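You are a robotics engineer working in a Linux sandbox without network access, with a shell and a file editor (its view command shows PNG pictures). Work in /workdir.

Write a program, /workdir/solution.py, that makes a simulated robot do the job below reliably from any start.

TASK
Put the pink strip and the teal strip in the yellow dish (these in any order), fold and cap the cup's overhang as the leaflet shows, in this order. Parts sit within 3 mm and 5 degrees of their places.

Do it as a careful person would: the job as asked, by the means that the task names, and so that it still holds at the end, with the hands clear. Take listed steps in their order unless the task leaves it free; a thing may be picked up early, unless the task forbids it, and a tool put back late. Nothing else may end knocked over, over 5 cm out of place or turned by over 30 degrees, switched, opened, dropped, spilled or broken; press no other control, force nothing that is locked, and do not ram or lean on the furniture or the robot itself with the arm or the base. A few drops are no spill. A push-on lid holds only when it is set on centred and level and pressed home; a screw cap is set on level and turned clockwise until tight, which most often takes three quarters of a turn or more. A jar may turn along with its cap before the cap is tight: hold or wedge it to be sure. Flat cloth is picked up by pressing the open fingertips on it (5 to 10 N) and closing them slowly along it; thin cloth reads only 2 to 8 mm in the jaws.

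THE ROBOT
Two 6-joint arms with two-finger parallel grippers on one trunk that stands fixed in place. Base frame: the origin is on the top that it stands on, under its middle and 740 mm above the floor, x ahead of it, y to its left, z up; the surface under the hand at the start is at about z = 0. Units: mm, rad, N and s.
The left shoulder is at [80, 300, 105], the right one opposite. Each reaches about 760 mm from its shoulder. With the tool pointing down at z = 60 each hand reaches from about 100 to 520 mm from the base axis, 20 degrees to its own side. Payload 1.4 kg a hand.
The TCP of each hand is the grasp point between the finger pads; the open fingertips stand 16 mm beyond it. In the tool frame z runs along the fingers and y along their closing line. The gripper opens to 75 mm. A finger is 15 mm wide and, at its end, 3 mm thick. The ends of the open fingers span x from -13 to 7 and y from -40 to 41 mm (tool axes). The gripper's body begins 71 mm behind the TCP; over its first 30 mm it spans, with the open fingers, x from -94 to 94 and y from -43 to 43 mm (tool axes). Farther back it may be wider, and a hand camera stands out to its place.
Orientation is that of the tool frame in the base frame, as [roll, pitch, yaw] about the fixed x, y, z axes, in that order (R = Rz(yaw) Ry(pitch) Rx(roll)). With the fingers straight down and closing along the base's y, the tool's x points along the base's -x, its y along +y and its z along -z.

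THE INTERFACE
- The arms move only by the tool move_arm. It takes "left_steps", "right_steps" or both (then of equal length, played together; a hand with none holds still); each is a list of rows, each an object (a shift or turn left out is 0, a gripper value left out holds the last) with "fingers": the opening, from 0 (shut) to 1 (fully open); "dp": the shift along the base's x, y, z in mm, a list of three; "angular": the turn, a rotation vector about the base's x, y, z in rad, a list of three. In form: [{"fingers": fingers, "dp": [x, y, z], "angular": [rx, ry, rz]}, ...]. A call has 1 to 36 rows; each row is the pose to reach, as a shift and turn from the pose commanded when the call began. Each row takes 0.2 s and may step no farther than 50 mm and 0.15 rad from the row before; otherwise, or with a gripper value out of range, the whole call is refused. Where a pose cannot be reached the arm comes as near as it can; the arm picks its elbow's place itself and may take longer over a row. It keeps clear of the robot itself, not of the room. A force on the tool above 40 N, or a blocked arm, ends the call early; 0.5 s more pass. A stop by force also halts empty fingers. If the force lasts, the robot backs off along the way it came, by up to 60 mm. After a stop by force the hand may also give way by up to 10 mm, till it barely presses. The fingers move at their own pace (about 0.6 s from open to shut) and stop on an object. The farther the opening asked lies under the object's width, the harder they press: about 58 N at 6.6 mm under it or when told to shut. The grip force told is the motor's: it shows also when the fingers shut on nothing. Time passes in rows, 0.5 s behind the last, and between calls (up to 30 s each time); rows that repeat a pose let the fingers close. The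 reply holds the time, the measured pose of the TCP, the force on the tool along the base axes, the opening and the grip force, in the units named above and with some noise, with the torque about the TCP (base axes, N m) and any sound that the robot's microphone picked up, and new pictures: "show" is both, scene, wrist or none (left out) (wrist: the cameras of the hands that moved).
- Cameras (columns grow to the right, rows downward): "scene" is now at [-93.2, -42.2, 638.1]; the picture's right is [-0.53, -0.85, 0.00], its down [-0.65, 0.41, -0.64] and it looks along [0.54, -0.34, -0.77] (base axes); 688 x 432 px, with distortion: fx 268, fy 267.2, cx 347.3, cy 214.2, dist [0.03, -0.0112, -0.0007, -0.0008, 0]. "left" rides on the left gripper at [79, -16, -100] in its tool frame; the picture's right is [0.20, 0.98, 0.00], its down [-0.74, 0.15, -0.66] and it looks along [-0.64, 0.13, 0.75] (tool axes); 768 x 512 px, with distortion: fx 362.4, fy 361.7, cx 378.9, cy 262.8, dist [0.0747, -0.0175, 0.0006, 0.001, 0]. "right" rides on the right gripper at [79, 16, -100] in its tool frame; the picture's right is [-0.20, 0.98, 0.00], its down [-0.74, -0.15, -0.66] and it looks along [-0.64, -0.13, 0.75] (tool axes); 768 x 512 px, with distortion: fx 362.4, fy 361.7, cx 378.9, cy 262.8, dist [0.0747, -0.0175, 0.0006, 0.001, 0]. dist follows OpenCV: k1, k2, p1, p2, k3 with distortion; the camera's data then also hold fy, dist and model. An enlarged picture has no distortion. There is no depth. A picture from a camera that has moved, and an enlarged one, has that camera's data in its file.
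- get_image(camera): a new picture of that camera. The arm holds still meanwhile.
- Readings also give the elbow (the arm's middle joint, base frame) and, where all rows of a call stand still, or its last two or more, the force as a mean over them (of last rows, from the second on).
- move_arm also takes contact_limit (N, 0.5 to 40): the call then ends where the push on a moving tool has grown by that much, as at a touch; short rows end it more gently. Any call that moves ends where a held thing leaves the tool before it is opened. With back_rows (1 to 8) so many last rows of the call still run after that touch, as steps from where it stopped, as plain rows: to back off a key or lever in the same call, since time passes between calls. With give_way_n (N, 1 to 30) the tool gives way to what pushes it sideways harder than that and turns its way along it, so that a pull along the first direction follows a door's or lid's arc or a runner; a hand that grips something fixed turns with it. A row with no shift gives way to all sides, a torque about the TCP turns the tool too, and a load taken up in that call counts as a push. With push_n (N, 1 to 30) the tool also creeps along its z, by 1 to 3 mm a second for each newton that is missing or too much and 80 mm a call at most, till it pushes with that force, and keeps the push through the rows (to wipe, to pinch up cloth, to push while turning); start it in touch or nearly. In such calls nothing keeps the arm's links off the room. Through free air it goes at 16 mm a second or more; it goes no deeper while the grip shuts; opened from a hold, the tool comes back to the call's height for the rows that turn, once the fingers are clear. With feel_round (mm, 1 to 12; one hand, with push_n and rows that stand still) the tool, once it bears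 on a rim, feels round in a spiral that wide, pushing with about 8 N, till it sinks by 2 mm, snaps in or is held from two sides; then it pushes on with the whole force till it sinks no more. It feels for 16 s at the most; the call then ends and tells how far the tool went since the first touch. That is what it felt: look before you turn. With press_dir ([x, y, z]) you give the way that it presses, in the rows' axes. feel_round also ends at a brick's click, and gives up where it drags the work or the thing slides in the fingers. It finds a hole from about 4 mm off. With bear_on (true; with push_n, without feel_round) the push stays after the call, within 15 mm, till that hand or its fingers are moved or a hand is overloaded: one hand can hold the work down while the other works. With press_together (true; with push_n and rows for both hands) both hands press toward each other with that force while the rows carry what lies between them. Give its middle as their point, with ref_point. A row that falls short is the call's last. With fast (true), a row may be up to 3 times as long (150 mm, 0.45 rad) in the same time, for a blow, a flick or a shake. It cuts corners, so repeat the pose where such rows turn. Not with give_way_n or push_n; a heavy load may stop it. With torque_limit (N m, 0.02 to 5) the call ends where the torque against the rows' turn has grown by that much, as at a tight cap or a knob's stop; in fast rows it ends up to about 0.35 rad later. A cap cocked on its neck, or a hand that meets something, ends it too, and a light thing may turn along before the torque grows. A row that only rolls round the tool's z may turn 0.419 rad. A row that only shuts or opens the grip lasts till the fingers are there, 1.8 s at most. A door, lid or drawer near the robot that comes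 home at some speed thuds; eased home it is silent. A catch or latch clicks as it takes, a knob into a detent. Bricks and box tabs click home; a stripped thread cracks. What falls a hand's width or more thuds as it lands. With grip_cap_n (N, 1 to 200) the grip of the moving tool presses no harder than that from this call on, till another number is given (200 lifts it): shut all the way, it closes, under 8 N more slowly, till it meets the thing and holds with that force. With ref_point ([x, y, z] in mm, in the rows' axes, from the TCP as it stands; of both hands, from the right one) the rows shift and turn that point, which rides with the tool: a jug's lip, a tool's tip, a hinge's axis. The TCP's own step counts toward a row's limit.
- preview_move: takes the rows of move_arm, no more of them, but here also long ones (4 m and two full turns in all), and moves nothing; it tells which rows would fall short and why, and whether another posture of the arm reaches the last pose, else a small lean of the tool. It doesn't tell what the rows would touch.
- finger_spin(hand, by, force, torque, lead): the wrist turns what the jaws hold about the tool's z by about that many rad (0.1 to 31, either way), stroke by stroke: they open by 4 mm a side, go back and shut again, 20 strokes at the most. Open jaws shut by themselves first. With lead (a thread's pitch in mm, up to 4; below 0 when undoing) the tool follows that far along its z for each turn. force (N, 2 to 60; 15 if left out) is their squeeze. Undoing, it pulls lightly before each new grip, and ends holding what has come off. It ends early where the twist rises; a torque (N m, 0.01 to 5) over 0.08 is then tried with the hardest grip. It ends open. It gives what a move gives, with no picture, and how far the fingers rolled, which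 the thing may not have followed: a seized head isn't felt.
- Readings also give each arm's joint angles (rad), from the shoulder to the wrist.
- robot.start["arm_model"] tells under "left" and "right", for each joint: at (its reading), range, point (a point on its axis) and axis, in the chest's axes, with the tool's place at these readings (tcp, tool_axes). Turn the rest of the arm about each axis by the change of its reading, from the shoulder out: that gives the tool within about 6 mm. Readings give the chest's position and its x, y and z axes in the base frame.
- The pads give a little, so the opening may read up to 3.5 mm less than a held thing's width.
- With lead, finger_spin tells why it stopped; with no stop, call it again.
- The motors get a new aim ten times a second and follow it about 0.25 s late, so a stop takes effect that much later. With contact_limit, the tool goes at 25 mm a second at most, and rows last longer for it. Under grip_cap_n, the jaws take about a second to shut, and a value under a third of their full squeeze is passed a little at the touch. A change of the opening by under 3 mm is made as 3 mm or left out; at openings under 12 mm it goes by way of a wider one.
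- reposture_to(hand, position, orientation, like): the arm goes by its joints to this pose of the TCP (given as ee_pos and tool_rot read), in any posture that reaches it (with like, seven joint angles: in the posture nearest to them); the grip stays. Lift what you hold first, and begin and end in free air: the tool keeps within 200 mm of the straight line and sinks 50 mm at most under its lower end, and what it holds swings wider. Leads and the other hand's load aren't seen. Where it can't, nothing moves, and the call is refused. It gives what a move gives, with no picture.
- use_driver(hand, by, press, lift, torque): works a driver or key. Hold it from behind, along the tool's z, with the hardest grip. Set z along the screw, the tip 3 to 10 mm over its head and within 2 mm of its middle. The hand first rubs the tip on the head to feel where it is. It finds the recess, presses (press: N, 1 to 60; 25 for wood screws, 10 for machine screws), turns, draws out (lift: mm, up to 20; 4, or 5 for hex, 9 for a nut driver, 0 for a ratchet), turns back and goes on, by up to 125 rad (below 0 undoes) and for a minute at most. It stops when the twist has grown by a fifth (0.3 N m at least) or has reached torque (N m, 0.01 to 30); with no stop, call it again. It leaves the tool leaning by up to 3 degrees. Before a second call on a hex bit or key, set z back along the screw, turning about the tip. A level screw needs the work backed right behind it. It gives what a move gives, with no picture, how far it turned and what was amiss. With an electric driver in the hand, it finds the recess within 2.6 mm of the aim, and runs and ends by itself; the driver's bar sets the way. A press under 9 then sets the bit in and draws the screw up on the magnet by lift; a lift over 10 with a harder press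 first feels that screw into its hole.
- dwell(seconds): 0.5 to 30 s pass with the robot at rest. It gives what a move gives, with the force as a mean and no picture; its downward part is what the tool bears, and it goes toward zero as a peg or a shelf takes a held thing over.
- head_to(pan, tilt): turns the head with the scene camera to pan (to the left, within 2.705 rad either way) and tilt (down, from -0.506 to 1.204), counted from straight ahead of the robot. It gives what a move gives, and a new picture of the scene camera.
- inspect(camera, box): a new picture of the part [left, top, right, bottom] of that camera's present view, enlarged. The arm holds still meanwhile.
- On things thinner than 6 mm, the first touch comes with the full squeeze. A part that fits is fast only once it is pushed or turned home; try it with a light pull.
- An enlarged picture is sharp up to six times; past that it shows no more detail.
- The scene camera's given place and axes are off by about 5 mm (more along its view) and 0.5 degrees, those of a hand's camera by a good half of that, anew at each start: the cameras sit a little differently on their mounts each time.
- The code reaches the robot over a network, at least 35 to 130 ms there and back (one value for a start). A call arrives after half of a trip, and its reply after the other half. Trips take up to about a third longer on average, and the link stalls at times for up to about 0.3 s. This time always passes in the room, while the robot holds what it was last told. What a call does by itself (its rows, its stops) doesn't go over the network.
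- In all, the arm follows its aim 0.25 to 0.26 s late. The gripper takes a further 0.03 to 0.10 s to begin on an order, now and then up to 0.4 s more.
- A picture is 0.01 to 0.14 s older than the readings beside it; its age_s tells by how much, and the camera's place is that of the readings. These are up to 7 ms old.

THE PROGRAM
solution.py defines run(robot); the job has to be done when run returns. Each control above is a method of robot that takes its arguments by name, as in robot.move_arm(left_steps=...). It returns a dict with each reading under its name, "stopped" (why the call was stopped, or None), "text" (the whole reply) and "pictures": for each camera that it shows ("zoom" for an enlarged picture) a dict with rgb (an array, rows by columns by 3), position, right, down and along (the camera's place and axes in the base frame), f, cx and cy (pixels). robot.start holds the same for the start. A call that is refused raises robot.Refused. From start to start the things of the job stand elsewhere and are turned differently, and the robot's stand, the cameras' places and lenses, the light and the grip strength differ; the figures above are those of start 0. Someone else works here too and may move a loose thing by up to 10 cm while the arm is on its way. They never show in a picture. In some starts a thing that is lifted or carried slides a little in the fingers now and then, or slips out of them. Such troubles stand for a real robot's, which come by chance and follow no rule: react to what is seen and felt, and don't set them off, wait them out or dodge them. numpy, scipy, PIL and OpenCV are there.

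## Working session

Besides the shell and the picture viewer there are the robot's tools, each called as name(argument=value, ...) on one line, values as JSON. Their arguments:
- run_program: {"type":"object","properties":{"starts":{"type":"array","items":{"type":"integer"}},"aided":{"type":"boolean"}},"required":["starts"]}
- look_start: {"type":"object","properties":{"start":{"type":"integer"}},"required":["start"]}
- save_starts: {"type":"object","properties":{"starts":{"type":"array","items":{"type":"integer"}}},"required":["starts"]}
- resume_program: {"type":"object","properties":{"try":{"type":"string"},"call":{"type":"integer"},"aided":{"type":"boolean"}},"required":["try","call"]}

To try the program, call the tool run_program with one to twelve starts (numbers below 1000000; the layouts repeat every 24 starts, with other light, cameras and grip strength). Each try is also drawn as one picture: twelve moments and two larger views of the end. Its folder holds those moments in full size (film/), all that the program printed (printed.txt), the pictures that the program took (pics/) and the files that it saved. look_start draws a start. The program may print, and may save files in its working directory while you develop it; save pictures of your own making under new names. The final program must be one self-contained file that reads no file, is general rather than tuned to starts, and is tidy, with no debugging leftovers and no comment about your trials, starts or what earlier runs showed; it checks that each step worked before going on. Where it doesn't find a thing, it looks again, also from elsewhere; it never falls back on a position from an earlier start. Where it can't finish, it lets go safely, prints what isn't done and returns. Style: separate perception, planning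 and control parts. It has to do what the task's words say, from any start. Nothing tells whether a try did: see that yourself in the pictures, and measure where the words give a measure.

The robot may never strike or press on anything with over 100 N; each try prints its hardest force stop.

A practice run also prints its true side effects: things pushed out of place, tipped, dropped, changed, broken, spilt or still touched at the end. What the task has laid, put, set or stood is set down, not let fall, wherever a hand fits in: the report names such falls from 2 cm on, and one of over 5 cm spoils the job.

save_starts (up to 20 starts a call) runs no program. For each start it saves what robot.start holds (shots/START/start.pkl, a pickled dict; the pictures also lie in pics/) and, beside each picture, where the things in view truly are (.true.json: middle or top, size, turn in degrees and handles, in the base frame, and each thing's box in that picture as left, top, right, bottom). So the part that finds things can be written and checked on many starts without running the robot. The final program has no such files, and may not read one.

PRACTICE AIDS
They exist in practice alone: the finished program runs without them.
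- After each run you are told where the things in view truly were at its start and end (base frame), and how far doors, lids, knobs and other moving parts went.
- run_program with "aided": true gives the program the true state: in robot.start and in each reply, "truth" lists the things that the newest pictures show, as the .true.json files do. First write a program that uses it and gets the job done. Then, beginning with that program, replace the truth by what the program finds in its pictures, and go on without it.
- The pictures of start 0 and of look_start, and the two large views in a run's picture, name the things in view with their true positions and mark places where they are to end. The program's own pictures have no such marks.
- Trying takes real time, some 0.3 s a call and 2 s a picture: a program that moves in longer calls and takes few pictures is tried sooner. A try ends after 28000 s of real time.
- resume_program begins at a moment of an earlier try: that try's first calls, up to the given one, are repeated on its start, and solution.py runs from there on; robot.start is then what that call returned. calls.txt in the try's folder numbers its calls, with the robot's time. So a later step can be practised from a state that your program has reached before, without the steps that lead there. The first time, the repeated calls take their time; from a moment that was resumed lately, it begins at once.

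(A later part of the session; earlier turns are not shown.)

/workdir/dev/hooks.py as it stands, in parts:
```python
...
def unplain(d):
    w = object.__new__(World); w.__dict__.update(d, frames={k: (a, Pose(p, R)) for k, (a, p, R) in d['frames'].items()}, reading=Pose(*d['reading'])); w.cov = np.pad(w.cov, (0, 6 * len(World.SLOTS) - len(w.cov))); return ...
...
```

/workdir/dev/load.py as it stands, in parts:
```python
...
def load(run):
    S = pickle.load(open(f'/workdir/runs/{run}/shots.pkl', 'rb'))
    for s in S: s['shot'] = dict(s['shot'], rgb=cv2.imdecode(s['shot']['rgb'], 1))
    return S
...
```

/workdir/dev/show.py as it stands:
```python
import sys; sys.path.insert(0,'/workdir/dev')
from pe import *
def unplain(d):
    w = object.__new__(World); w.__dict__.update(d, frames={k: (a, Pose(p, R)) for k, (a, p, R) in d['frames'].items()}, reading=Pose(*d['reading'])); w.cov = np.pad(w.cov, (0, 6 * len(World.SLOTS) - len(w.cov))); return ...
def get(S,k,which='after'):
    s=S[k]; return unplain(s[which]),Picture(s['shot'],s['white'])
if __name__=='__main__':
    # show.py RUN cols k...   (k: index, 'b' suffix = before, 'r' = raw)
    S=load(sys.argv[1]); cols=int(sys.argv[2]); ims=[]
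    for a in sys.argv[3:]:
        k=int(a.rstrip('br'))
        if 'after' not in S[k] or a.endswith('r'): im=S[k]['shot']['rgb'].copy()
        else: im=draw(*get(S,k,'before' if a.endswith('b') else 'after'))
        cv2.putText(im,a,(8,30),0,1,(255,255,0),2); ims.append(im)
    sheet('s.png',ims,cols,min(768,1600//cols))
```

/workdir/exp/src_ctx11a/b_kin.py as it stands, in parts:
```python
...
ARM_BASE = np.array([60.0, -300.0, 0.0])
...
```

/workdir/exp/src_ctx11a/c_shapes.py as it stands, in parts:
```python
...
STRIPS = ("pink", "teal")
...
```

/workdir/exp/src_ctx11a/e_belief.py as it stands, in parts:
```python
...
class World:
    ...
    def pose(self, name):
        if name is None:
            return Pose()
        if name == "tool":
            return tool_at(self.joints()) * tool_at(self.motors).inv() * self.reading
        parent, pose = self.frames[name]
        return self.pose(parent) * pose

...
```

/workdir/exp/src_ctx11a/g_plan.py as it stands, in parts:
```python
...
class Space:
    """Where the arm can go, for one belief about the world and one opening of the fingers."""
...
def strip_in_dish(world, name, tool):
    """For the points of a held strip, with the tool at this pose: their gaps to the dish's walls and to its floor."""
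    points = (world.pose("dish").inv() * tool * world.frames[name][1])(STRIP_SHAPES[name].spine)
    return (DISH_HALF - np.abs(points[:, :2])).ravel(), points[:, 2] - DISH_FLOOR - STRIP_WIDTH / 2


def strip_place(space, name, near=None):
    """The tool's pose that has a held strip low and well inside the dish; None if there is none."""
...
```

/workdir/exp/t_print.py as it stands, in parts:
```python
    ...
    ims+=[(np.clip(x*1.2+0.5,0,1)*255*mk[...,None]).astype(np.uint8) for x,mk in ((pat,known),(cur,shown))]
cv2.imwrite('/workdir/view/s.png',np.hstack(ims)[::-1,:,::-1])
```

run_program(starts=[861810,765839,810491,111315,376857,602982,473407,639305,649681,636499,58596,920758])

```text
start 861810: the program ran to its end; ended at 346 s after 150 calls; force stops 0; side effects: none; picture: runs/052_start861810/film.png
truly, at the start (base frame, mm): pink strip middle [240.0, -224.0, 84.0], turned -15.0 degrees; dish top [660.0, -110.0, 12.0], turned 98.0 degrees; teal strip middle [252.0, -194.0, 82.0], turned 178.0 degrees; purple cup peg middle [474.0, -175.0, 91.0], turned -46.0 degrees; slim cup middle [239.0, -210.0, 50.0], turned -98.0 degrees; gold foot cap middle [606.0, -292.0, 11.0], turned 98.0 degrees; fourth vinyl tab middle [327.0, -214.0, 73.0], turned to -4.0 degrees (shut 90.0, open 0.0); wooden cup rest middle [244.0, -211.0, 23.0], turned -8.0 degrees; leaflet middle [535.0, 121.0, 133.0], turned 1.0 degrees; yellow dish middle [660.0, -110.0, 23.0], turned 98.0 degrees; small pine board middle [690.0, -162.0, 4.0], turned 0.0 degrees
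truly, at the end (base frame, mm): pink strip middle [659.0, -127.0, 15.0], turned -60.0 degrees; dish top [660.0, -110.0, 12.0], turned 98.0 degrees; teal strip middle [636.0, -117.0, 25.0], turned 104.0 degrees; purple cup peg middle [474.0, -175.0, 91.0], turned -46.0 degrees; slim cup middle [475.0, -175.0, 113.0], turned -73.0 degrees; gold foot cap middle [475.0, -175.0, 195.0], turned 102.0 degrees; leaflet middle [535.0, 121.0, 133.0], turned 1.0 degrees; wooden cup rest middle [244.0, -211.0, 23.0], turned -8.0 degrees; yellow dish middle [660.0, -110.0, 23.0], turned 98.0 degrees
truly, parts that move: fourth vinyl tab turns from 90 (shut) to 0 (open) degrees: -4 at the start, -4 to 90 on the way, 90 at the end; fifth vinyl tab turns from 90 (shut) to 0 (open) degrees: -4 at the start, -4 to 90 on the way, 90 at the end; third vinyl tab turns from 90 (shut) to 0 (open) degrees: -4 at the start, -4 to 90 on the way, 90 at the end; sixth vinyl tab turns from 90 (shut) to 0 (open) degrees: -4 at the start, -4 to 90 on the way, 90 at the end; seventh vinyl tab turns from 90 (shut) to 0 (open) degrees: -4 at the start, -4 to 90 on the way, 90 at the end; second vinyl tab turns from 90 (shut) to 0 (open) degrees: -4 at the start, -4 to 90 on the way, 90 at the end; first vinyl tab turns from 90 (shut) to 0 (open) degrees: -4 at the start, -4 to 90 on the way, 90 at the end; eighth vinyl tab turns from 90 (shut) to 0 (open) degrees: -4 at the start, -4 to 90 on the way, 90 at the end

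start 765839: the program ran to its end; ended at 423 s after 183 calls; force stops 0; side effects: teal strip was let fall 2 cm into its place; picture: runs/052_start765839/film.png
truly, at the start (base frame, mm): pink strip middle [228.0, -177.0, 84.0], turned 3.0 degrees; dish top [756.0, -115.0, 12.0], turned -22.0 degrees; teal strip middle [230.0, -145.0, 82.0], turned -164.0 degrees; purple cup peg middle [483.0, -79.0, 91.0], turned 5.0 degrees; slim cup middle [223.0, -165.0, 50.0], turned -80.0 degrees; gold foot cap middle [749.0, -277.0, 14.0], turned -71.0 degrees; leaflet middle [458.0, 157.0, 133.0], turned 12.0 degrees; fifth vinyl tab middle [312.0, -159.0, 73.0], turned to -4.0 degrees (shut 90.0, open 0.0); fourth vinyl tab middle [308.0, -140.0, 73.0], turned to -4.0 degrees (shut 90.0, open 0.0); wooden cup rest middle [229.0, -164.0, 23.0], turned 10.0 degrees; small pine board middle [739.0, -158.0, 4.0], turned -22.0 degrees; yellow dish middle [756.0, -115.0, 23.0], turned -22.0 degrees
truly, at the end (base frame, mm): pink strip middle [743.0, -158.0, 15.0], turned -31.0 degrees; dish top [756.0, -115.0, 12.0], turned -22.0 degrees; teal strip middle [745.0, -95.0, 15.0], turned 115.0 degrees; purple cup peg middle [483.0, -79.0, 91.0], turned 5.0 degrees; slim cup middle [484.0, -79.0, 113.0], turned -60.0 degrees; gold foot cap middle [484.0, -79.0, 196.0], turned -48.0 degrees; leaflet middle [458.0, 157.0, 133.0], turned 12.0 degrees; wooden cup rest middle [229.0, -163.0, 23.0], turned 10.0 degrees
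truly, parts that move: fifth vinyl tab turns from 90 (shut) to 0 (open) degrees: -4 at the start, -4 to 90 on the way, 90 at the end; fourth vinyl tab turns from 90 (shut) to 0 (open) degrees: -4 at the start, -4 to 90 on the way, 90 at the end; sixth vinyl tab turns from 90 (shut) to 0 (open) degrees: -4 at the start, -4 to 90 on the way, 90 at the end; third vinyl tab turns from 90 (shut) to 0 (open) degrees: -4 at the start, -4 to 90 on the way, 90 at the end; seventh vinyl tab turns from 90 (shut) to 0 (open) degrees: -4 at the start, -4 to 90 on the way, 90 at the end; second vinyl tab turns from 90 (shut) to 0 (open) degrees: -4 at the start, -4 to 90 on the way, 90 at the end; first vinyl tab turns from 90 (shut) to 0 (open) degrees: -4 at the start, -4 to 90 on the way, 90 at the end; eighth vinyl tab turns from 90 (shut) to 0 (open) degrees: -4 at the start, -4 to 90 on the way, 90 at the end

start 810491: the program ran to its end; ended at 424 s after 178 calls; force stops 0; side effects: none; picture: runs/052_start810491/film.png
truly, at the start (base frame, mm): pink strip middle [274.0, -215.0, 84.0], turned 4.0 degrees; dish top [786.0, -144.0, 12.0], turned -16.0 degrees; teal strip middle [276.0, -183.0, 82.0], turned -163.0 degrees; purple cup peg middle [528.0, -108.0, 91.0], turned 95.0 degrees; slim cup middle [269.0, -203.0, 50.0], turned -80.0 degrees; gold foot cap middle [761.0, -284.0, 14.0], turned -89.0 degrees; sixth vinyl tab middle [360.0, -210.0, 60.0], turned to -4.0 degrees (shut 90.0, open 0.0); fifth vinyl tab middle [357.0, -197.0, 73.0], turned to -4.0 degrees (shut 90.0, open 0.0); seventh vinyl tab middle [360.0, -210.0, 41.0], turned to -4.0 degrees (shut 90.0, open 0.0); fourth vinyl tab middle [354.0, -178.0, 73.0], turned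 to -4.0 degrees (shut 90.0, open 0.0); third vinyl tab middle [351.0, -164.0, 60.0], turned to -4.0 degrees (shut 90.0, open 0.0); wooden cup rest middle [275.0, -202.0, 23.0], turned 10.0 degrees; leaflet middle [516.0, 140.0, 133.0], turned -14.0 degrees; small pine board middle [773.0, -188.0, 4.0], turned -16.0 degrees; yellow dish middle [786.0, -144.0, 23.0], turned -16.0 degrees
truly, at the end (base frame, mm): pink strip middle [770.0, -174.0, 15.0], turned -34.0 degrees; dish top [786.0, -144.0, 12.0], turned -16.0 degrees; teal strip middle [753.0, -133.0, 26.0], turned 113.0 degrees; purple cup peg middle [528.0, -108.0, 91.0], turned 95.0 degrees; slim cup middle [528.0, -107.0, 113.0], turned -62.0 degrees; gold foot cap middle [528.0, -107.0, 195.0], turned -67.0 degrees; leaflet middle [516.0, 140.0, 133.0], turned -14.0 degrees; wooden cup rest middle [274.0, -202.0, 23.0], turned 11.0 degrees
truly, parts that move: sixth vinyl tab turns from 90 (shut) to 0 (open) degrees: -4 at the start, -4 to 90 on the way, 90 at the end; fifth vinyl tab turns from 90 (shut) to 0 (open) degrees: -4 at the start, -4 to 90 on the way, 90 at the end; seventh vinyl tab turns from 90 (shut) to 0 (open) degrees: -4 at the start, -4 to 90 on the way, 90 at the end; fourth vinyl tab turns from 90 (shut) to 0 (open) degrees: -4 at the start, -4 to 90 on the way, 90 at the end; third vinyl tab turns from 90 (shut) to 0 (open) degrees: -4 at the start, -4 to 90 on the way, 90 at the end; second vinyl tab turns from 90 (shut) to 0 (open) degrees: -4 at the start, -4 to 90 on the way, 90 at the end; first vinyl tab turns from 90 (shut) to 0 (open) degrees: -4 at the start, -4 to 90 on the way, 90 at the end; eighth vinyl tab turns from 90 (shut) to 0 (open) degrees: -4 at the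 start, -4 to 90 on the way, 90 at the end

start 111315: the program ran to its end; ended at 387 s after 165 calls; force stops 0; side effects: none; picture: runs/052_start111315/film.png
truly, at the start (base frame, mm): pink strip middle [226.0, -212.0, 84.0], turned -3.0 degrees; dish top [749.0, -147.0, 12.0], turned -23.0 degrees; teal strip middle [232.0, -180.0, 82.0], turned -169.0 degrees; purple cup peg middle [471.0, -140.0, 91.0], turned 114.0 degrees; slim cup middle [223.0, -199.0, 50.0], turned -86.0 degrees; gold foot cap middle [749.0, -289.0, 14.0], turned -146.0 degrees; fourth vinyl tab middle [310.0, -184.0, 73.0], turned to -4.0 degrees (shut 90.0, open 0.0); leaflet middle [391.0, 144.0, 133.0], turned 14.0 degrees; wooden cup rest middle [228.0, -199.0, 23.0], turned 4.0 degrees; small pine board middle [731.0, -189.0, 4.0], turned -23.0 degrees; yellow dish middle [749.0, -147.0, 23.0], turned -23.0 degrees
truly, at the end (base frame, mm): pink strip middle [738.0, -185.0, 15.0], turned -28.0 degrees; dish top [749.0, -147.0, 12.0], turned -23.0 degrees; teal strip middle [710.0, -141.0, 15.0], turned 107.0 degrees; purple cup peg middle [471.0, -140.0, 91.0], turned 114.0 degrees; slim cup middle [471.0, -140.0, 113.0], turned -67.0 degrees; gold foot cap middle [471.0, -140.0, 195.0], turned -139.0 degrees; leaflet middle [391.0, 144.0, 133.0], turned 14.0 degrees; wooden cup rest middle [228.0, -199.0, 23.0], turned 4.0 degrees
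truly, parts that move: fourth vinyl tab turns from 90 (shut) to 0 (open) degrees: -4 at the start, -4 to 90 on the way, 90 at the end; fifth vinyl tab turns from 90 (shut) to 0 (open) degrees: -4 at the start, -4 to 90 on the way, 90 at the end; third vinyl tab turns from 90 (shut) to 0 (open) degrees: -4 at the start, -4 to 90 on the way, 90 at the end; sixth vinyl tab turns from 90 (shut) to 0 (open) degrees: -4 at the start, -4 to 90 on the way, 90 at the end; seventh vinyl tab turns from 90 (shut) to 0 (open) degrees: -4 at the start, -4 to 90 on the way, 90 at the end; eighth vinyl tab turns from 90 (shut) to 0 (open) degrees: -4 at the start, -4 to 90 on the way, 90 at the end; second vinyl tab turns from 90 (shut) to 0 (open) degrees: -4 at the start, -4 to 90 on the way, 90 at the end; first vinyl tab turns from 90 (shut) to 0 (open) degrees: -4 at the start, -4 to 90 on the way, 90 at the end

start 376857: the program ran to its end; ended at 423 s after 174 calls; force stops 0; side effects: none; picture: runs/052_start376857/film.png
truly, at the start (base frame, mm): pink strip middle [217.0, -169.0, 84.0], turned -8.0 degrees; teal strip middle [226.0, -138.0, 82.0], turned -175.0 degrees; purple cup peg middle [477.0, -128.0, 91.0], turned -64.0 degrees; slim cup middle [215.0, -156.0, 50.0], turned -91.0 degrees; gold foot cap middle [804.0, -291.0, 14.0], turned -38.0 degrees; sixth vinyl tab middle [302.0, -181.0, 60.0], turned to -4.0 degrees (shut 90.0, open 0.0); fifth vinyl tab middle [302.0, -167.0, 73.0], turned to -4.0 degrees (shut 90.0, open 0.0); fourth vinyl tab middle [303.0, -148.0, 73.0], turned to -4.0 degrees (shut 90.0, open 0.0); leaflet middle [530.0, 131.0, 133.0], turned -1.0 degrees; wooden cup rest middle [220.0, -156.0, 23.0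], turned -1.0 degrees; small pine board middle [738.0, -174.0, 4.0], turned -5.0 degrees; yellow dish middle [742.0, -128.0, 23.0], turned -5.0 degrees
truly, at the end (base frame, mm): pink strip middle [741.0, -166.0, 15.0], turned -18.0 degrees; dish top [742.0, -128.0, 12.0], turned -5.0 degrees; teal strip middle [712.0, -124.0, 26.0], turned 124.0 degrees; purple cup peg middle [477.0, -128.0, 91.0], turned -64.0 degrees; slim cup middle [478.0, -128.0, 113.0], turned -66.0 degrees; gold foot cap middle [478.0, -128.0, 196.0], turned -30.0 degrees; leaflet middle [530.0, 131.0, 133.0], turned -1.0 degrees; wooden cup rest middle [220.0, -156.0, 23.0], turned -2.0 degrees
truly, parts that move: sixth vinyl tab turns from 90 (shut) to 0 (open) degrees: -4 at the start, -4 to 90 on the way, 90 at the end; fifth vinyl tab turns from 90 (shut) to 0 (open) degrees: -4 at the start, -4 to 90 on the way, 90 at the end; fourth vinyl tab turns from 90 (shut) to 0 (open) degrees: -4 at the start, -4 to 90 on the way, 90 at the end; third vinyl tab turns from 90 (shut) to 0 (open) degrees: -4 at the start, -4 to 90 on the way, 90 at the end; seventh vinyl tab turns from 90 (shut) to 0 (open) degrees: -4 at the start, -4 to 90 on the way, 90 at the end; second vinyl tab turns from 90 (shut) to 0 (open) degrees: -4 at the start, -4 to 90 on the way, 90 at the end; eighth vinyl tab turns from 90 (shut) to 0 (open) degrees: -4 at the start, -4 to 90 on the way, 90 at the end; first vinyl tab turns from 90 (shut) to 0 (open) degrees: -4 at the start, -4 to 90 on the way, 90 at the end

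start 602982: the program ran to its end; ended at 335 s after 151 calls; force stops 0; side effects: none; picture: runs/052_start602982/film.png
truly, at the start (base frame, mm): pink strip middle [226.0, -161.0, 84.0], turned -17.0 degrees; dish top [700.0, -131.0, 12.0], turned 4.0 degrees; teal strip middle [239.0, -132.0, 82.0], turned 176.0 degrees; purple cup peg middle [490.0, -149.0, 91.0], turned -178.0 degrees; slim cup middle [226.0, -148.0, 50.0], turned -101.0 degrees; gold foot cap middle [640.0, -290.0, 14.0], turned -32.0 degrees; sixth vinyl tab middle [308.0, -187.0, 60.0], turned to -4.0 degrees (shut 90.0, open 0.0); fifth vinyl tab middle [310.0, -174.0, 73.0], turned to -4.0 degrees (shut 90.0, open 0.0); fourth vinyl tab middle [314.0, -155.0, 73.0], turned to -4.0 degrees (shut 90.0, open 0.0); wooden cup rest middle [231.0, -149.0, 23.0], turned -11.0 degrees; leaflet middle [537.0, 171.0, 133.0], turned -19.0 degrees; small pine board middle [703.0, -176.0, 4.0], turned 4.0 degrees; yellow dish middle [700.0, -131.0, 23.0], turned 4.0 degrees
truly, at the end (base frame, mm): pink strip middle [712.0, -127.0, 23.0], turned -27.0 degrees; dish top [700.0, -131.0, 12.0], turned 4.0 degrees; teal strip middle [685.0, -133.0, 24.0], turned 45.0 degrees; purple cup peg middle [490.0, -149.0, 91.0], turned -178.0 degrees; slim cup middle [491.0, -149.0, 113.0], turned -68.0 degrees; gold foot cap middle [491.0, -149.0, 195.0], turned -10.0 degrees; leaflet middle [537.0, 171.0, 133.0], turned -19.0 degrees; wooden cup rest middle [231.0, -149.0, 23.0], turned -11.0 degrees
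truly, parts that move: sixth vinyl tab turns from 90 (shut) to 0 (open) degrees: -4 at the start, -4 to 90 on the way, 90 at the end; fifth vinyl tab turns from 90 (shut) to 0 (open) degrees: -4 at the start, -4 to 90 on the way, 90 at the end; fourth vinyl tab turns from 90 (shut) to 0 (open) degrees: -4 at the start, -4 to 90 on the way, 90 at the end; third vinyl tab turns from 90 (shut) to 0 (open) degrees: -4 at the start, -4 to 90 on the way, 90 at the end; seventh vinyl tab turns from 90 (shut) to 0 (open) degrees: -4 at the start, -4 to 90 on the way, 90 at the end; second vinyl tab turns from 90 (shut) to 0 (open) degrees: -4 at the start, -4 to 90 on the way, 90 at the end; first vinyl tab turns from 90 (shut) to 0 (open) degrees: -4 at the start, -4 to 90 on the way, 90 at the end; eighth vinyl tab turns from 90 (shut) to 0 (open) degrees: -4 at the start, -4 to 90 on the way, 90 at the end

start 473407: the program ran to its end; ended at 380 s after 160 calls; force stops 0; side effects: none; picture: runs/052_start473407/film.png
truly, at the start (base frame, mm): pink strip middle [275.0, -193.0, 84.0], turned -8.0 degrees; dish top [742.0, -141.0, 12.0], turned 178.0 degrees; teal strip middle [283.0, -162.0, 82.0], turned -174.0 degrees; purple cup peg middle [508.0, -77.0, 91.0], turned -4.0 degrees; slim cup middle [273.0, -180.0, 50.0], turned -91.0 degrees; gold foot cap middle [654.0, -266.0, 14.0], turned -45.0 degrees; sixth vinyl tab middle [360.0, -205.0, 60.0], turned to -4.0 degrees (shut 90.0, open 0.0); fifth vinyl tab middle [360.0, -191.0, 73.0], turned to -4.0 degrees (shut 90.0, open 0.0); seventh vinyl tab middle [360.0, -205.0, 41.0], turned to -4.0 degrees (shut 90.0, open 0.0); fourth vinyl tab middle [361.0, -172.0, 73.0], turned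 to -4.0 degrees (shut 90.0, open 0.0); eighth vinyl tab middle [360.0, -191.0, 27.0], turned to -4.0 degrees (shut 90.0, open 0.0); third vinyl tab middle [361.0, -158.0, 60.0], turned to -4.0 degrees (shut 90.0, open 0.0); first vinyl tab middle [361.0, -172.0, 27.0], turned to -4.0 degrees (shut 90.0, open 0.0); second vinyl tab middle [361.0, -158.0, 41.0], turned to -4.0 degrees (shut 90.0, open 0.0); leaflet middle [433.0, 140.0, 133.0], turned 11.0 degrees; wooden cup rest middle [278.0, -180.0, 23.0], turned -1.0 degrees
truly, at the end (base frame, mm): pink strip middle [733.0, -147.0, 15.0], turned -44.0 degrees; dish top [742.0, -141.0, 12.0], turned 178.0 degrees; teal strip middle [702.0, -142.0, 23.0], turned 130.0 degrees; purple cup peg middle [508.0, -77.0, 91.0], turned -4.0 degrees; slim cup middle [508.0, -77.0, 113.0], turned -65.0 degrees; gold foot cap middle [508.0, -77.0, 195.0], turned -22.0 degrees; leaflet middle [433.0, 140.0, 133.0], turned 11.0 degrees; wooden cup rest middle [278.0, -180.0, 23.0], turned -1.0 degrees
truly, parts that move: sixth vinyl tab turns from 90 (shut) to 0 (open) degrees: -4 at the start, -4 to 90 on the way, 90 at the end; fifth vinyl tab turns from 90 (shut) to 0 (open) degrees: -4 at the start, -4 to 90 on the way, 90 at the end; seventh vinyl tab turns from 90 (shut) to 0 (open) degrees: -4 at the start, -4 to 90 on the way, 90 at the end; fourth vinyl tab turns from 90 (shut) to 0 (open) degrees: -4 at the start, -4 to 90 on the way, 90 at the end; eighth vinyl tab turns from 90 (shut) to 0 (open) degrees: -4 at the start, -4 to 90 on the way, 90 at the end; third vinyl tab turns from 90 (shut) to 0 (open) degrees: -4 at the start, -4 to 90 on the way, 90 at the end; first vinyl tab turns from 90 (shut) to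 0 (open) degrees: -4 at the start, -4 to 90 on the way, 90 at the end; second vinyl tab turns from 90 (shut) to 0 (open) degrees: -4 at the start, -4 to 90 on the way, 90 at the end

start 639305: the program ran to its end; ended at 530 s after 217 calls; force stops 0; side effects: none; picture: runs/052_start639305/film.png
truly, at the start (base frame, mm): pink strip middle [214.0, -159.0, 84.0], turned -33.0 degrees; dish top [686.0, -109.0, 12.0], turned 1.0 degrees; teal strip middle [234.0, -135.0, 82.0], turned 161.0 degrees; purple cup peg middle [478.0, -127.0, 91.0], turned -56.0 degrees; slim cup middle [217.0, -146.0, 50.0], turned -116.0 degrees; gold foot cap middle [780.0, -254.0, 13.0], turned 178.0 degrees; fifth vinyl tab middle [292.0, -193.0, 73.0], turned to -4.0 degrees (shut 90.0, open 0.0); fourth vinyl tab middle [300.0, -176.0, 73.0], turned to -4.0 degrees (shut 90.0, open 0.0); leaflet middle [464.0, 115.0, 133.0], turned -2.0 degrees; wooden cup rest middle [222.0, -149.0, 23.0], turned -26.0 degrees; small pine board middle [687.0, -155.0, 4.0], turned 1.0 degrees; yellow dish middle [686.0, -109.0, 23.0], turned 1.0 degrees
truly, at the end (base frame, mm): dish top [683.0, -107.0, 12.0], turned 0.0 degrees; teal strip middle [658.0, -105.0, 25.0], turned 133.0 degrees; purple cup peg middle [478.0, -127.0, 91.0], turned -56.0 degrees; slim cup middle [479.0, -127.0, 113.0], turned -62.0 degrees; gold foot cap middle [479.0, -127.0, 196.0], turned -104.0 degrees; leaflet middle [464.0, 115.0, 133.0], turned -2.0 degrees; wooden cup rest middle [222.0, -149.0, 23.0], turned -26.0 degrees
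truly, parts that move: fifth vinyl tab turns from 90 (shut) to 0 (open) degrees: -4 at the start, -4 to 90 on the way, 90 at the end; fourth vinyl tab turns from 90 (shut) to 0 (open) degrees: -4 at the start, -4 to 90 on the way, 90 at the end; third vinyl tab turns from 90 (shut) to 0 (open) degrees: -4 at the start, -6.4 to 90 on the way, 90 at the end; sixth vinyl tab turns from 90 (shut) to 0 (open) degrees: -4 at the start, -7.6 to 90 on the way, 90 at the end; seventh vinyl tab turns from 90 (shut) to 0 (open) degrees: -4 at the start, -4 to 90 on the way, 90 at the end; second vinyl tab turns from 90 (shut) to 0 (open) degrees: -4 at the start, -4 to 90 on the way, 90 at the end; first vinyl tab turns from 90 (shut) to 0 (open) degrees: -4 at the start, -4 to 90 on the way, 90 at the end; eighth vinyl tab turns from 90 (shut) to 0 (open) degrees: -4 at the start, -4 to 90 on the way, 90 at the end

start 649681: the program ran to its end; ended at 369 s after 152 calls; force stops 0; side effects: none; picture: runs/052_start649681/film.png
truly, at the start (base frame, mm): pink strip middle [212.0, -198.0, 84.0], turned -10.0 degrees; dish top [656.0, -134.0, 12.0], turned 23.0 degrees; teal strip middle [222.0, -167.0, 82.0], turned -176.0 degrees; purple cup peg middle [455.0, -161.0, 91.0], turned -88.0 degrees; slim cup middle [210.0, -185.0, 50.0], turned -93.0 degrees; gold foot cap middle [709.0, -284.0, 14.0], turned 63.0 degrees; fourth vinyl tab middle [299.0, -180.0, 73.0], turned to -4.0 degrees (shut 90.0, open 0.0); leaflet middle [504.0, 175.0, 133.0], turned 8.0 degrees; wooden cup rest middle [216.0, -185.0, 23.0], turned -3.0 degrees; yellow dish middle [656.0, -134.0, 23.0], turned 23.0 degrees; small pine board middle [685.0, -170.0,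 4.0], turned 7.0 degrees
truly, at the end (base frame, mm): pink strip middle [674.0, -128.0, 23.0], turned -14.0 degrees; dish top [656.0, -134.0, 12.0], turned 23.0 degrees; teal strip middle [648.0, -133.0, 24.0], turned 50.0 degrees; purple cup peg middle [455.0, -161.0, 91.0], turned -88.0 degrees; slim cup middle [455.0, -161.0, 113.0], turned -72.0 degrees; gold foot cap middle [456.0, -160.0, 196.0], turned 80.0 degrees; leaflet middle [504.0, 175.0, 133.0], turned 8.0 degrees; wooden cup rest middle [216.0, -185.0, 23.0], turned -3.0 degrees
truly, parts that move: fourth vinyl tab turns from 90 (shut) to 0 (open) degrees: -4 at the start, -4 to 90 on the way, 90 at the end; fifth vinyl tab turns from 90 (shut) to 0 (open) degrees: -4 at the start, -4 to 90 on the way, 90 at the end; third vinyl tab turns from 90 (shut) to 0 (open) degrees: -4 at the start, -4 to 90 on the way, 90 at the end; sixth vinyl tab turns from 90 (shut) to 0 (open) degrees: -4 at the start, -4 to 90 on the way, 90 at the end; seventh vinyl tab turns from 90 (shut) to 0 (open) degrees: -4 at the start, -4 to 90 on the way, 90 at the end; eighth vinyl tab turns from 90 (shut) to 0 (open) degrees: -4 at the start, -4 to 90 on the way, 90 at the end; second vinyl tab turns from 90 (shut) to 0 (open) degrees: -4 at the start, -4 to 90 on the way, 90 at the end; first vinyl tab turns from 90 (shut) to 0 (open) degrees: -4 at the start, -4 to 90 on the way, 90 at the end

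start 636499: the program ran to its end; ended at 419 s after 172 calls; force stops 0; side effects: none; picture: runs/052_start636499/film.png
truly, at the start (base frame, mm): pink strip middle [267.0, -177.0, 84.0], turned -4.0 degrees; dish top [721.0, -108.0, 12.0], turned -14.0 degrees; teal strip middle [273.0, -145.0, 82.0], turned -171.0 degrees; purple cup peg middle [478.0, -124.0, 91.0], turned 175.0 degrees; slim cup middle [264.0, -164.0, 50.0], turned -87.0 degrees; gold foot cap middle [746.0, -239.0, 14.0], turned 7.0 degrees; fifth vinyl tab middle [352.0, -169.0, 73.0], turned to -4.0 degrees (shut 90.0, open 0.0); leaflet middle [444.0, 157.0, 133.0], turned 16.0 degrees; fourth vinyl tab middle [351.0, -150.0, 73.0], turned to -4.0 degrees (shut 90.0, open 0.0); eighth vinyl tab middle [352.0, -169.0, 27.0], turned to -4.0 degrees (shut 90.0, open 0.0); first vinyl tab middle [351.0, -150.0, 27.0], turned to -4.0 degrees (shut 90.0, open 0.0); wooden cup rest middle [269.0, -164.0, 23.0], turned 3.0 degrees; small pine board middle [710.0, -152.0, 4.0], turned -14.0 degrees; yellow dish middle [721.0, -108.0, 23.0], turned -14.0 degrees
truly, at the end (base frame, mm): pink strip middle [715.0, -135.0, 15.0], turned -34.0 degrees; dish top [721.0, -108.0, 12.0], turned -14.0 degrees; teal strip middle [690.0, -110.0, 14.0], turned 127.0 degrees; purple cup peg middle [478.0, -124.0, 91.0], turned 175.0 degrees; slim cup middle [479.0, -124.0, 113.0], turned -65.0 degrees; gold foot cap middle [479.0, -124.0, 195.0], turned 23.0 degrees; leaflet middle [444.0, 157.0, 133.0], turned 16.0 degrees; wooden cup rest middle [269.0, -163.0, 23.0], turned 3.0 degrees
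truly, parts that move: fifth vinyl tab turns from 90 (shut) to 0 (open) degrees: -4 at the start, -4 to 90 on the way, 90 at the end; fourth vinyl tab turns from 90 (shut) to 0 (open) degrees: -4 at the start, -4 to 90 on the way, 89.6 at the end; eighth vinyl tab turns from 90 (shut) to 0 (open) degrees: -4 at the start, -4 to 90 on the way, 90 at the end; first vinyl tab turns from 90 (shut) to 0 (open) degrees: -4 at the start, -4 to 90 on the way, 90 at the end; sixth vinyl tab turns from 90 (shut) to 0 (open) degrees: -4 at the start, -4 to 90 on the way, 90 at the end; third vinyl tab turns from 90 (shut) to 0 (open) degrees: -4 at the start, -4 to 90 on the way, 90 at the end; seventh vinyl tab turns from 90 (shut) to 0 (open) degrees: -4 at the start, -4 to 90 on the way, 90 at the end; second vinyl tab turns from 90 (shut) to 0 (open) degrees: -4 at the start, -4 to 90 on the way, 90 at the end

start 58596: the program ran to its end; ended at 399 s after 165 calls; force stops 0; side effects: none; picture: runs/052_start58596/film.png
truly, at the start (base frame, mm): pink strip middle [266.0, -208.0, 84.0], turned -20.0 degrees; dish top [675.0, -120.0, 12.0], turned 12.0 degrees; teal strip middle [281.0, -179.0, 82.0], turned 174.0 degrees; purple cup peg middle [475.0, -161.0, 91.0], turned -93.0 degrees; slim cup middle [267.0, -195.0, 50.0], turned -103.0 degrees; gold foot cap middle [755.0, -275.0, 14.0], turned 90.0 degrees; fifth vinyl tab middle [350.0, -224.0, 73.0], turned to -4.0 degrees (shut 90.0, open 0.0); sixth vinyl tab middle [347.0, -237.0, 60.0], turned to -4.0 degrees (shut 90.0, open 0.0); fourth vinyl tab middle [354.0, -205.0, 73.0], turned to -4.0 degrees (shut 90.0, open 0.0); seventh vinyl tab middle [347.0, -237.0, 41.0],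 turned to -4.0 degrees (shut 90.0, open 0.0); third vinyl tab middle [357.0, -192.0, 60.0], turned to -4.0 degrees (shut 90.0, open 0.0); second vinyl tab middle [357.0, -192.0, 41.0], turned to -4.0 degrees (shut 90.0, open 0.0); first vinyl tab middle [354.0, -205.0, 27.0], turned to -4.0 degrees (shut 90.0, open 0.0); wooden cup rest middle [272.0, -196.0, 23.0], turned -13.0 degrees; leaflet middle [585.0, 144.0, 133.0], turned -15.0 degrees; small pine board middle [684.0, -165.0, 4.0], turned 12.0 degrees
truly, at the end (base frame, mm): pink strip middle [676.0, -119.0, 15.0], turned -11.0 degrees; dish top [675.0, -119.0, 12.0], turned 12.0 degrees; teal strip middle [659.0, -123.0, 26.0], turned 48.0 degrees; purple cup peg middle [475.0, -161.0, 91.0], turned -93.0 degrees; slim cup middle [475.0, -160.0, 113.0], turned -70.0 degrees; gold foot cap middle [475.0, -160.0, 195.0], turned 117.0 degrees; leaflet middle [585.0, 144.0, 133.0], turned -15.0 degrees; wooden cup rest middle [272.0, -196.0, 23.0], turned -13.0 degrees
truly, parts that move: fifth vinyl tab turns from 90 (shut) to 0 (open) degrees: -4 at the start, -4 to 90 on the way, 90 at the end; sixth vinyl tab turns from 90 (shut) to 0 (open) degrees: -4 at the start, -4 to 90 on the way, 90 at the end; fourth vinyl tab turns from 90 (shut) to 0 (open) degrees: -4 at the start, -4 to 90 on the way, 90 at the end; seventh vinyl tab turns from 90 (shut) to 0 (open) degrees: -4 at the start, -4 to 90 on the way, 90 at the end; third vinyl tab turns from 90 (shut) to 0 (open) degrees: -4 at the start, -4 to 90 on the way, 90 at the end; second vinyl tab turns from 90 (shut) to 0 (open) degrees: -4 at the start, -4 to 90 on the way, 90 at the end; first vinyl tab turns from 90 (shut) to 0 (open) degrees: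 -4 at the start, -4 to 90 on the way, 90 at the end; eighth vinyl tab turns from 90 (shut) to 0 (open) degrees: -4 at the start, -4 to 90 on the way, 90 at the end

start 920758: the program ran to its end; ended at 357 s after 159 calls; force stops 0; side effects: none; picture: runs/052_start920758/film.png
truly, at the start (base frame, mm): pink strip middle [228.0, -192.0, 84.0], turned -20.0 degrees; dish top [724.0, -127.0, 12.0], turned -13.0 degrees; teal strip middle [243.0, -164.0, 82.0], turned 173.0 degrees; purple cup peg middle [483.0, -107.0, 91.0], turned -4.0 degrees; slim cup middle [229.0, -179.0, 50.0], turned -104.0 degrees; gold foot cap middle [698.0, -280.0, 14.0], turned 135.0 degrees; leaflet middle [409.0, 116.0, 133.0], turned -9.0 degrees; wooden cup rest middle [234.0, -180.0, 23.0], turned -14.0 degrees; small pine board middle [714.0, -172.0, 4.0], turned -13.0 degrees; yellow dish middle [724.0, -127.0, 23.0], turned -13.0 degrees
truly, at the end (base frame, mm): pink strip middle [721.0, -146.0, 15.0], turned -34.0 degrees; dish top [724.0, -127.0, 12.0], turned -13.0 degrees; teal strip middle [701.0, -126.0, 27.0], turned 128.0 degrees; purple cup peg middle [483.0, -108.0, 91.0], turned -3.0 degrees; slim cup middle [483.0, -107.0, 113.0], turned -71.0 degrees; gold foot cap middle [483.0, -107.0, 195.0], turned 156.0 degrees; leaflet middle [409.0, 116.0, 133.0], turned -9.0 degrees; wooden cup rest middle [234.0, -180.0, 23.0], turned -14.0 degrees
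truly, parts that move: fourth vinyl tab turns from 90 (shut) to 0 (open) degrees: -4 at the start, -4 to 90 on the way, 90 at the end; fifth vinyl tab turns from 90 (shut) to 0 (open) degrees: -4 at the start, -4 to 90 on the way, 90 at the end; third vinyl tab turns from 90 (shut) to 0 (open) degrees: -4 at the start, -4 to 90 on the way, 90 at the end; sixth vinyl tab turns from 90 (shut) to 0 (open) degrees: -4 at the start, -4 to 90 on the way, 90 at the end; seventh vinyl tab turns from 90 (shut) to 0 (open) degrees: -4 at the start, -4 to 90 on the way, 90 at the end; second vinyl tab turns from 90 (shut) to 0 (open) degrees: -4 at the start, -4 to 90 on the way, 90 at the end; eighth vinyl tab turns from 90 (shut) to 0 (open) degrees: -4 at the start, -4 to 90 on the way, 90 at the end; first vinyl tab turns from 90 (shut) to 0 (open) degrees: -4 at the start, -4 to 90 on the way, 90 at the end
```

View /workdir/runs/052_start639305/film.png

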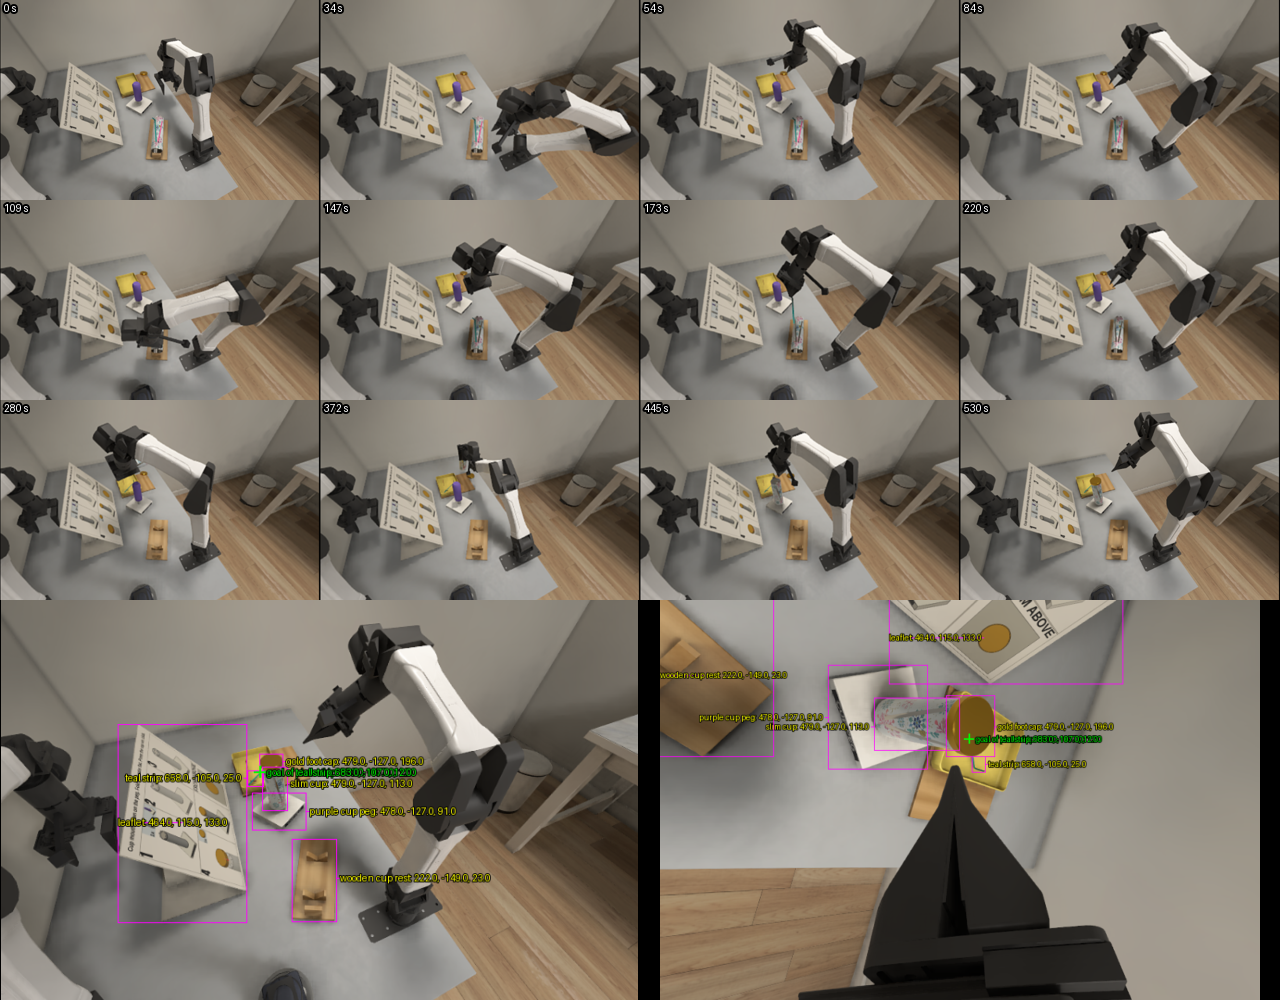

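```bash
cd /workdir && cat runs/052_*/printed.txt | head; ls runs/052_start639305 runs/052_start639305/pics | tr '\n' ' ' | cut -c1-900; echo; sed -n '60,66p' runs/052_start639305/calls.txt | cut -c1-260; grep -c . runs/052_start639305/calls.txt
```

```text
runs/052_start639305: calls.txt film film.png pics printed.txt solution.py  runs/052_start639305/pics: 000_left.json 000_left.png 000_right.json 000_right.png 000_scene.json 000_scene.png 004_right.json 004_right.png 008_right.json 008_right.png 011_right.json 011_right.png 014_right.json 014_right.png 016_right.json 016_right.png 019_right.json 019_right.png 022_right.json 022_right.png 024_right.json 024_right.png 027_right.json 027_right.png 030_right.json 030_right.png 032_right.json 032_right.png 035_right.json 035_right.png 038_right.json 038_right.png 041_right.json 041_right.png 045_right.json 045_right.png 048_right.json 048_right.png 051_right.json 051_right.png 053_right.json 053_right.png 056_right.json 056_right.png 059_right.json 059_right.png 063_right.json 063_right.png 067_right.json 067_right.png 069_right.json 069_right.png 072_right.json 072_right.png 079_right.json 0

60 140.1 s move_arm
61 140.1 s get_image
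62 142.8 s move_arm
63 146.6 s move_arm
64 146.7 s get_image
65 150.4 s move_arm
66 150.5 s get_image
217
```

```bash
cd /workdir && cat > dev/pics.py <<'E'
"""pics.py RUN cols k k k ... : sheet of a final-build run's pictures (index among the right pictures)"""
import sys,glob,cv2,numpy as np
run=sys.argv[1]; cols=int(sys.argv[2]); fs=sorted(glob.glob(f'/workdir/runs/*{run}/pics/*_right.png'))
ims=[]
for k in sys.argv[3:]:
    im=cv2.imread(fs[int(k)]); cv2.putText(im,f'{k}:{fs[int(k)].split("/")[-1][:3]}',(5,40),0,1.3,(0,0,255),3); w=1280//cols; ims.append(cv2.resize(im,(w,w*2//3),interpolation=cv2.INTER_AREA))
while len(ims)%cols: ims.append(ims[0]*0)
cv2.imwrite('/workdir/view/s.png',np.vstack([np.hstack(ims[i:i+cols]) for i in range(0,len(ims),cols)])); print(len(fs))
E
python dev/pics.py 052_start639305 6 $(seq 36 65)
```

```text
79
```

View /workdir/view/s.png

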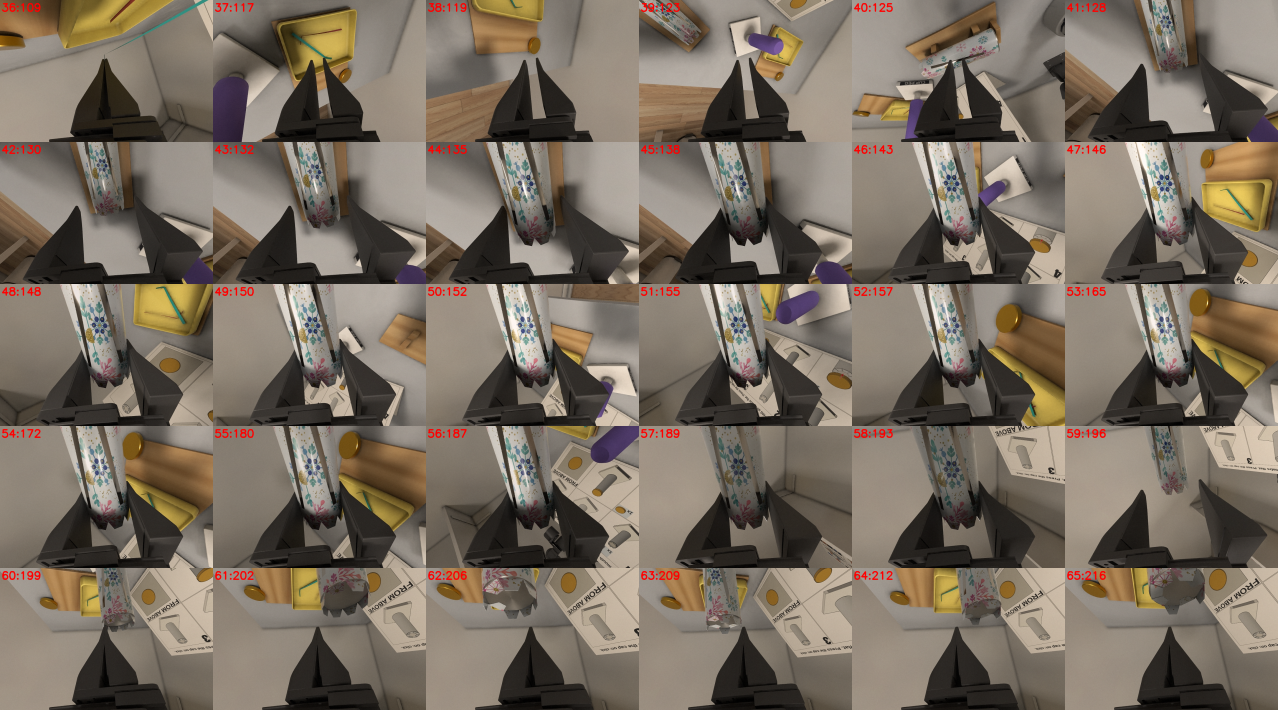

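```bash
cd /workdir && export PYTHONPATH=$PYTHONPATH:dev && cat dev/st.py | cut -c1-200; ls -d runs/04[4-9]_* runs/05[01]_* | sed 's/runs\///' | tr '\n' ' '
```

```text
import sys; sys.path.insert(0,'/workdir/dev')
from show import *
def state(pattern):
    f=sorted(glob.glob('/workdir/runs/'+pattern))[-1]; return unplain(pickle.load(open(f,'rb'))['world'])
def I(v): return np.round(v).astype(int)
def why(sp,q,allow,m):
    keep=sp.solids; bad=[]
    for nm in sorted(set(n for n,_ in keep)):
        sp.solids=[x for x in keep if x[0]==nm]
        if sp.clearance(q,allow)<m: bad.append('%s %.0f'%(nm,sp.clearance(q,allow)))
    sp.solids=keep; return bad
044_start20 045_start20 046_start104 046_start105 046_start107 046_start108 046_start109 046_start111 046_start113 046_start114 046_start115 046_start99 047_start120 047_start121 047_start122 047_start124 047_start125 047_start126 047_start127 047_start132 047_start137 047_start138 048_start10 048_start12 048_start14 048_start16 048_start21 048_start22 048_start23 048_start4 049_start124 049_start126 049_start138 049_start14 049_start22 050_start14 050_start17 050_start2 050_start21 050_start5 050_start6 051_start15 051_start19 051_start21 051_start7 
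```

```bash
cd /workdir && export PYTHONPATH=$PYTHONPATH:dev && cat > exp/t_height.py <<'E'
from st import *
import re
for d in sorted(glob.glob('/workdir/runs/04[6-9]_*')+glob.glob('/workdir/runs/05[01]_*'),key=lambda d:int(d.split('start')[1])%24):
    out=[]
    for n in STRIPS:
        fs=glob.glob(d+'/state_put_strip_%s_*.pkl'%n)
        if not fs: continue
        w=unplain(pickle.load(open(sorted(fs)[-1],'rb'))['world'])
        if 'dish' not in w.frames: continue
        t=strip_place(Space(w,14),n)
        if t is None: out.append(n+' None'); continue
        walls,floor=strip_in_dish(w,n,t)
        out.append('%s mean %2.0f tail %2.0f end %2.0f wall %2.0f'%(n,floor[2:].mean(),floor[2],floor[-1],walls.min()))
    if out: print(int(d.split('start')[1])%24, 'r%.0f'%np.linalg.norm((w.pose('dish').p-ARM_BASE)[:2]),' | '.join(out),flush=True)
E
timeout 560 python exp/t_height.py
```

```text
0 r680 pink mean  3 tail  3 end  3 wall 30 | teal mean  4 tail  2 end  4 wall 20
1 r619 pink mean  3 tail  2 end  2 wall 31 | teal mean  3 tail  2 end  2 wall 31
2 r630 pink mean  3 tail  3 end  2 wall 31 | teal mean  3 tail  2 end  2 wall 26
2 r631 pink mean  3 tail  2 end  2 wall 31 | teal mean  8 tail 12 end  2 wall 27
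3 r718 pink mean  3 tail  2 end  3 wall 30 | teal mean  8 tail 13 end  2 wall 21
4 r708 pink mean  6 tail  9 end  2 wall 30 | teal mean  8 tail 13 end  2 wall 19
4 r711 pink mean  5 tail  8 end  2 wall 27 | teal mean  8 tail 13 end  2 wall 18
4 r710 pink mean  5 tail  7 end  2 wall 30 | teal mean  8 tail 13 end  2 wall 18
5 r695 pink mean  3 tail  3 end  2 wall 31 | teal mean  8 tail 13 end  2 wall 26
5 r696 pink mean  3 tail  3 end  3 wall 30 | teal mean  7 tail 12 end  2 wall 21
6 r642 pink mean  3 tail  3 end  2 wall 31 | teal mean  3 tail  2 end  2 wall 30
6 r647 pink mean  3 tail  3 end  2 wall 31 | teal mean  3 tail  2 end  2 wall 29
6 r648 pink mean  3 tail  3 end  2 wall 31 | teal mean  4 tail  2 end  5 wall 26
7 r694 pink mean  3 tail  3 end  2 wall 30 | teal mean  3 tail  3 end  3 wall 18
7 r695 pink mean  3 tail  3 end  3 wall 31 | teal mean 10 tail 18 end  2 wall 16
8 r727 pink mean  5 tail  6 end  3 wall 18 | teal mean 12 tail 20 end  2 wall 16
9 r710 pink mean  5 tail  8 end  2 wall 31 | teal mean 11 tail 18 end  2 wall 17
10 r623 pink mean  3 tail  2 end  2 wall 31 | teal mean  3 tail  2 end  2 wall 30
11 r739 pink mean  6 tail 10 end  2 wall 30 | teal mean 10 tail 18 end  2 wall 17
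12 r638 pink mean  3 tail  2 end  2 wall 31 | teal mean  3 tail  2 end  2 wall 30
12 r638 pink mean  3 tail  3 end  2 wall 33 | teal mean  3 tail  2 end  2 wall 30
12 r639 pink mean  3 tail  3 end  2 wall 30 | teal mean  3 tail  2 end  2 wall 30
13 r685 pink mean  3 tail  3 end  3 wall 31 | teal mean  9 tail 14 end  2 wall 17
14 r713 pink mean  5 tail  7 end  2 wall 31
14 r712 pink mean  3 tail  2 end  3 wall 30 | teal mean  8 tail 13 end  2 wall 22
14 r709 pink mean  3 tail  3 end  3 wall 29 | teal mean  8 tail 13 end  2 wall 21
15 r686 pink mean  3 tail  3 end  3 wall 30 | teal mean  9 tail 14 end  2 wall 22
15 r685 pink mean  3 tail  3 end  2 wall 31 | teal mean  8 tail 14 end  2 wall 24
16 r669 pink mean  3 tail  3 end  2 wall 31 | teal mean  8 tail 14 end  2 wall 24
17 r648 pink mean  3 tail  3 end  3 wall 31 | teal mean  3 tail  2 end  2 wall 29
17 r647 pink mean  3 tail  3 end  2 wall 30 | teal mean  6 tail  2 end  9 wall 23
17 r648 pink mean  3 tail  3 end  3 wall 30 | teal mean  8 tail 14 end  2 wall 26
18 r637 pink mean  3 tail  3 end  2 wall 31 | teal mean  3 tail  2 end  2 wall 32
18 r638 pink mean  3 tail  3 end  2 wall 31 | teal mean  3 tail  2 end  2 wall 32
18 r637 pink mean  3 tail  3 end  3 wall 31
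19 r689 pink mean  3 tail  3 end  2 wall 31 | teal mean  8 tail 14 end  2 wall 26
19 r689 pink mean  3 tail  3 end  2 wall 31 | teal mean  8 tail 13 end  2 wall 24
21 r749 pink mean  7 tail 12 end  2 wall 29 | teal mean 11 tail 18 end  2 wall 17
21 r749 pink mean  7 tail 12 end  2 wall 30 | teal mean 10 tail 18 end  2 wall 20
21 r748 pink mean  7 tail 12 end  2 wall 31 | teal mean 11 tail 18 end  2 wall 20
22 r690 pink mean  3 tail  3 end  3 wall 31 | teal mean  8 tail 14 end  2 wall 22
22 r692 pink mean  3 tail  3 end  3 wall 30
23 r723 pink mean  3 tail  3 end  3 wall 30 | teal mean  9 tail 14 end  2 wall 22
```

```bash
cd /workdir && python dev/pics.py 052_start765839 4 $(seq 18 33)
```

```text
68
```

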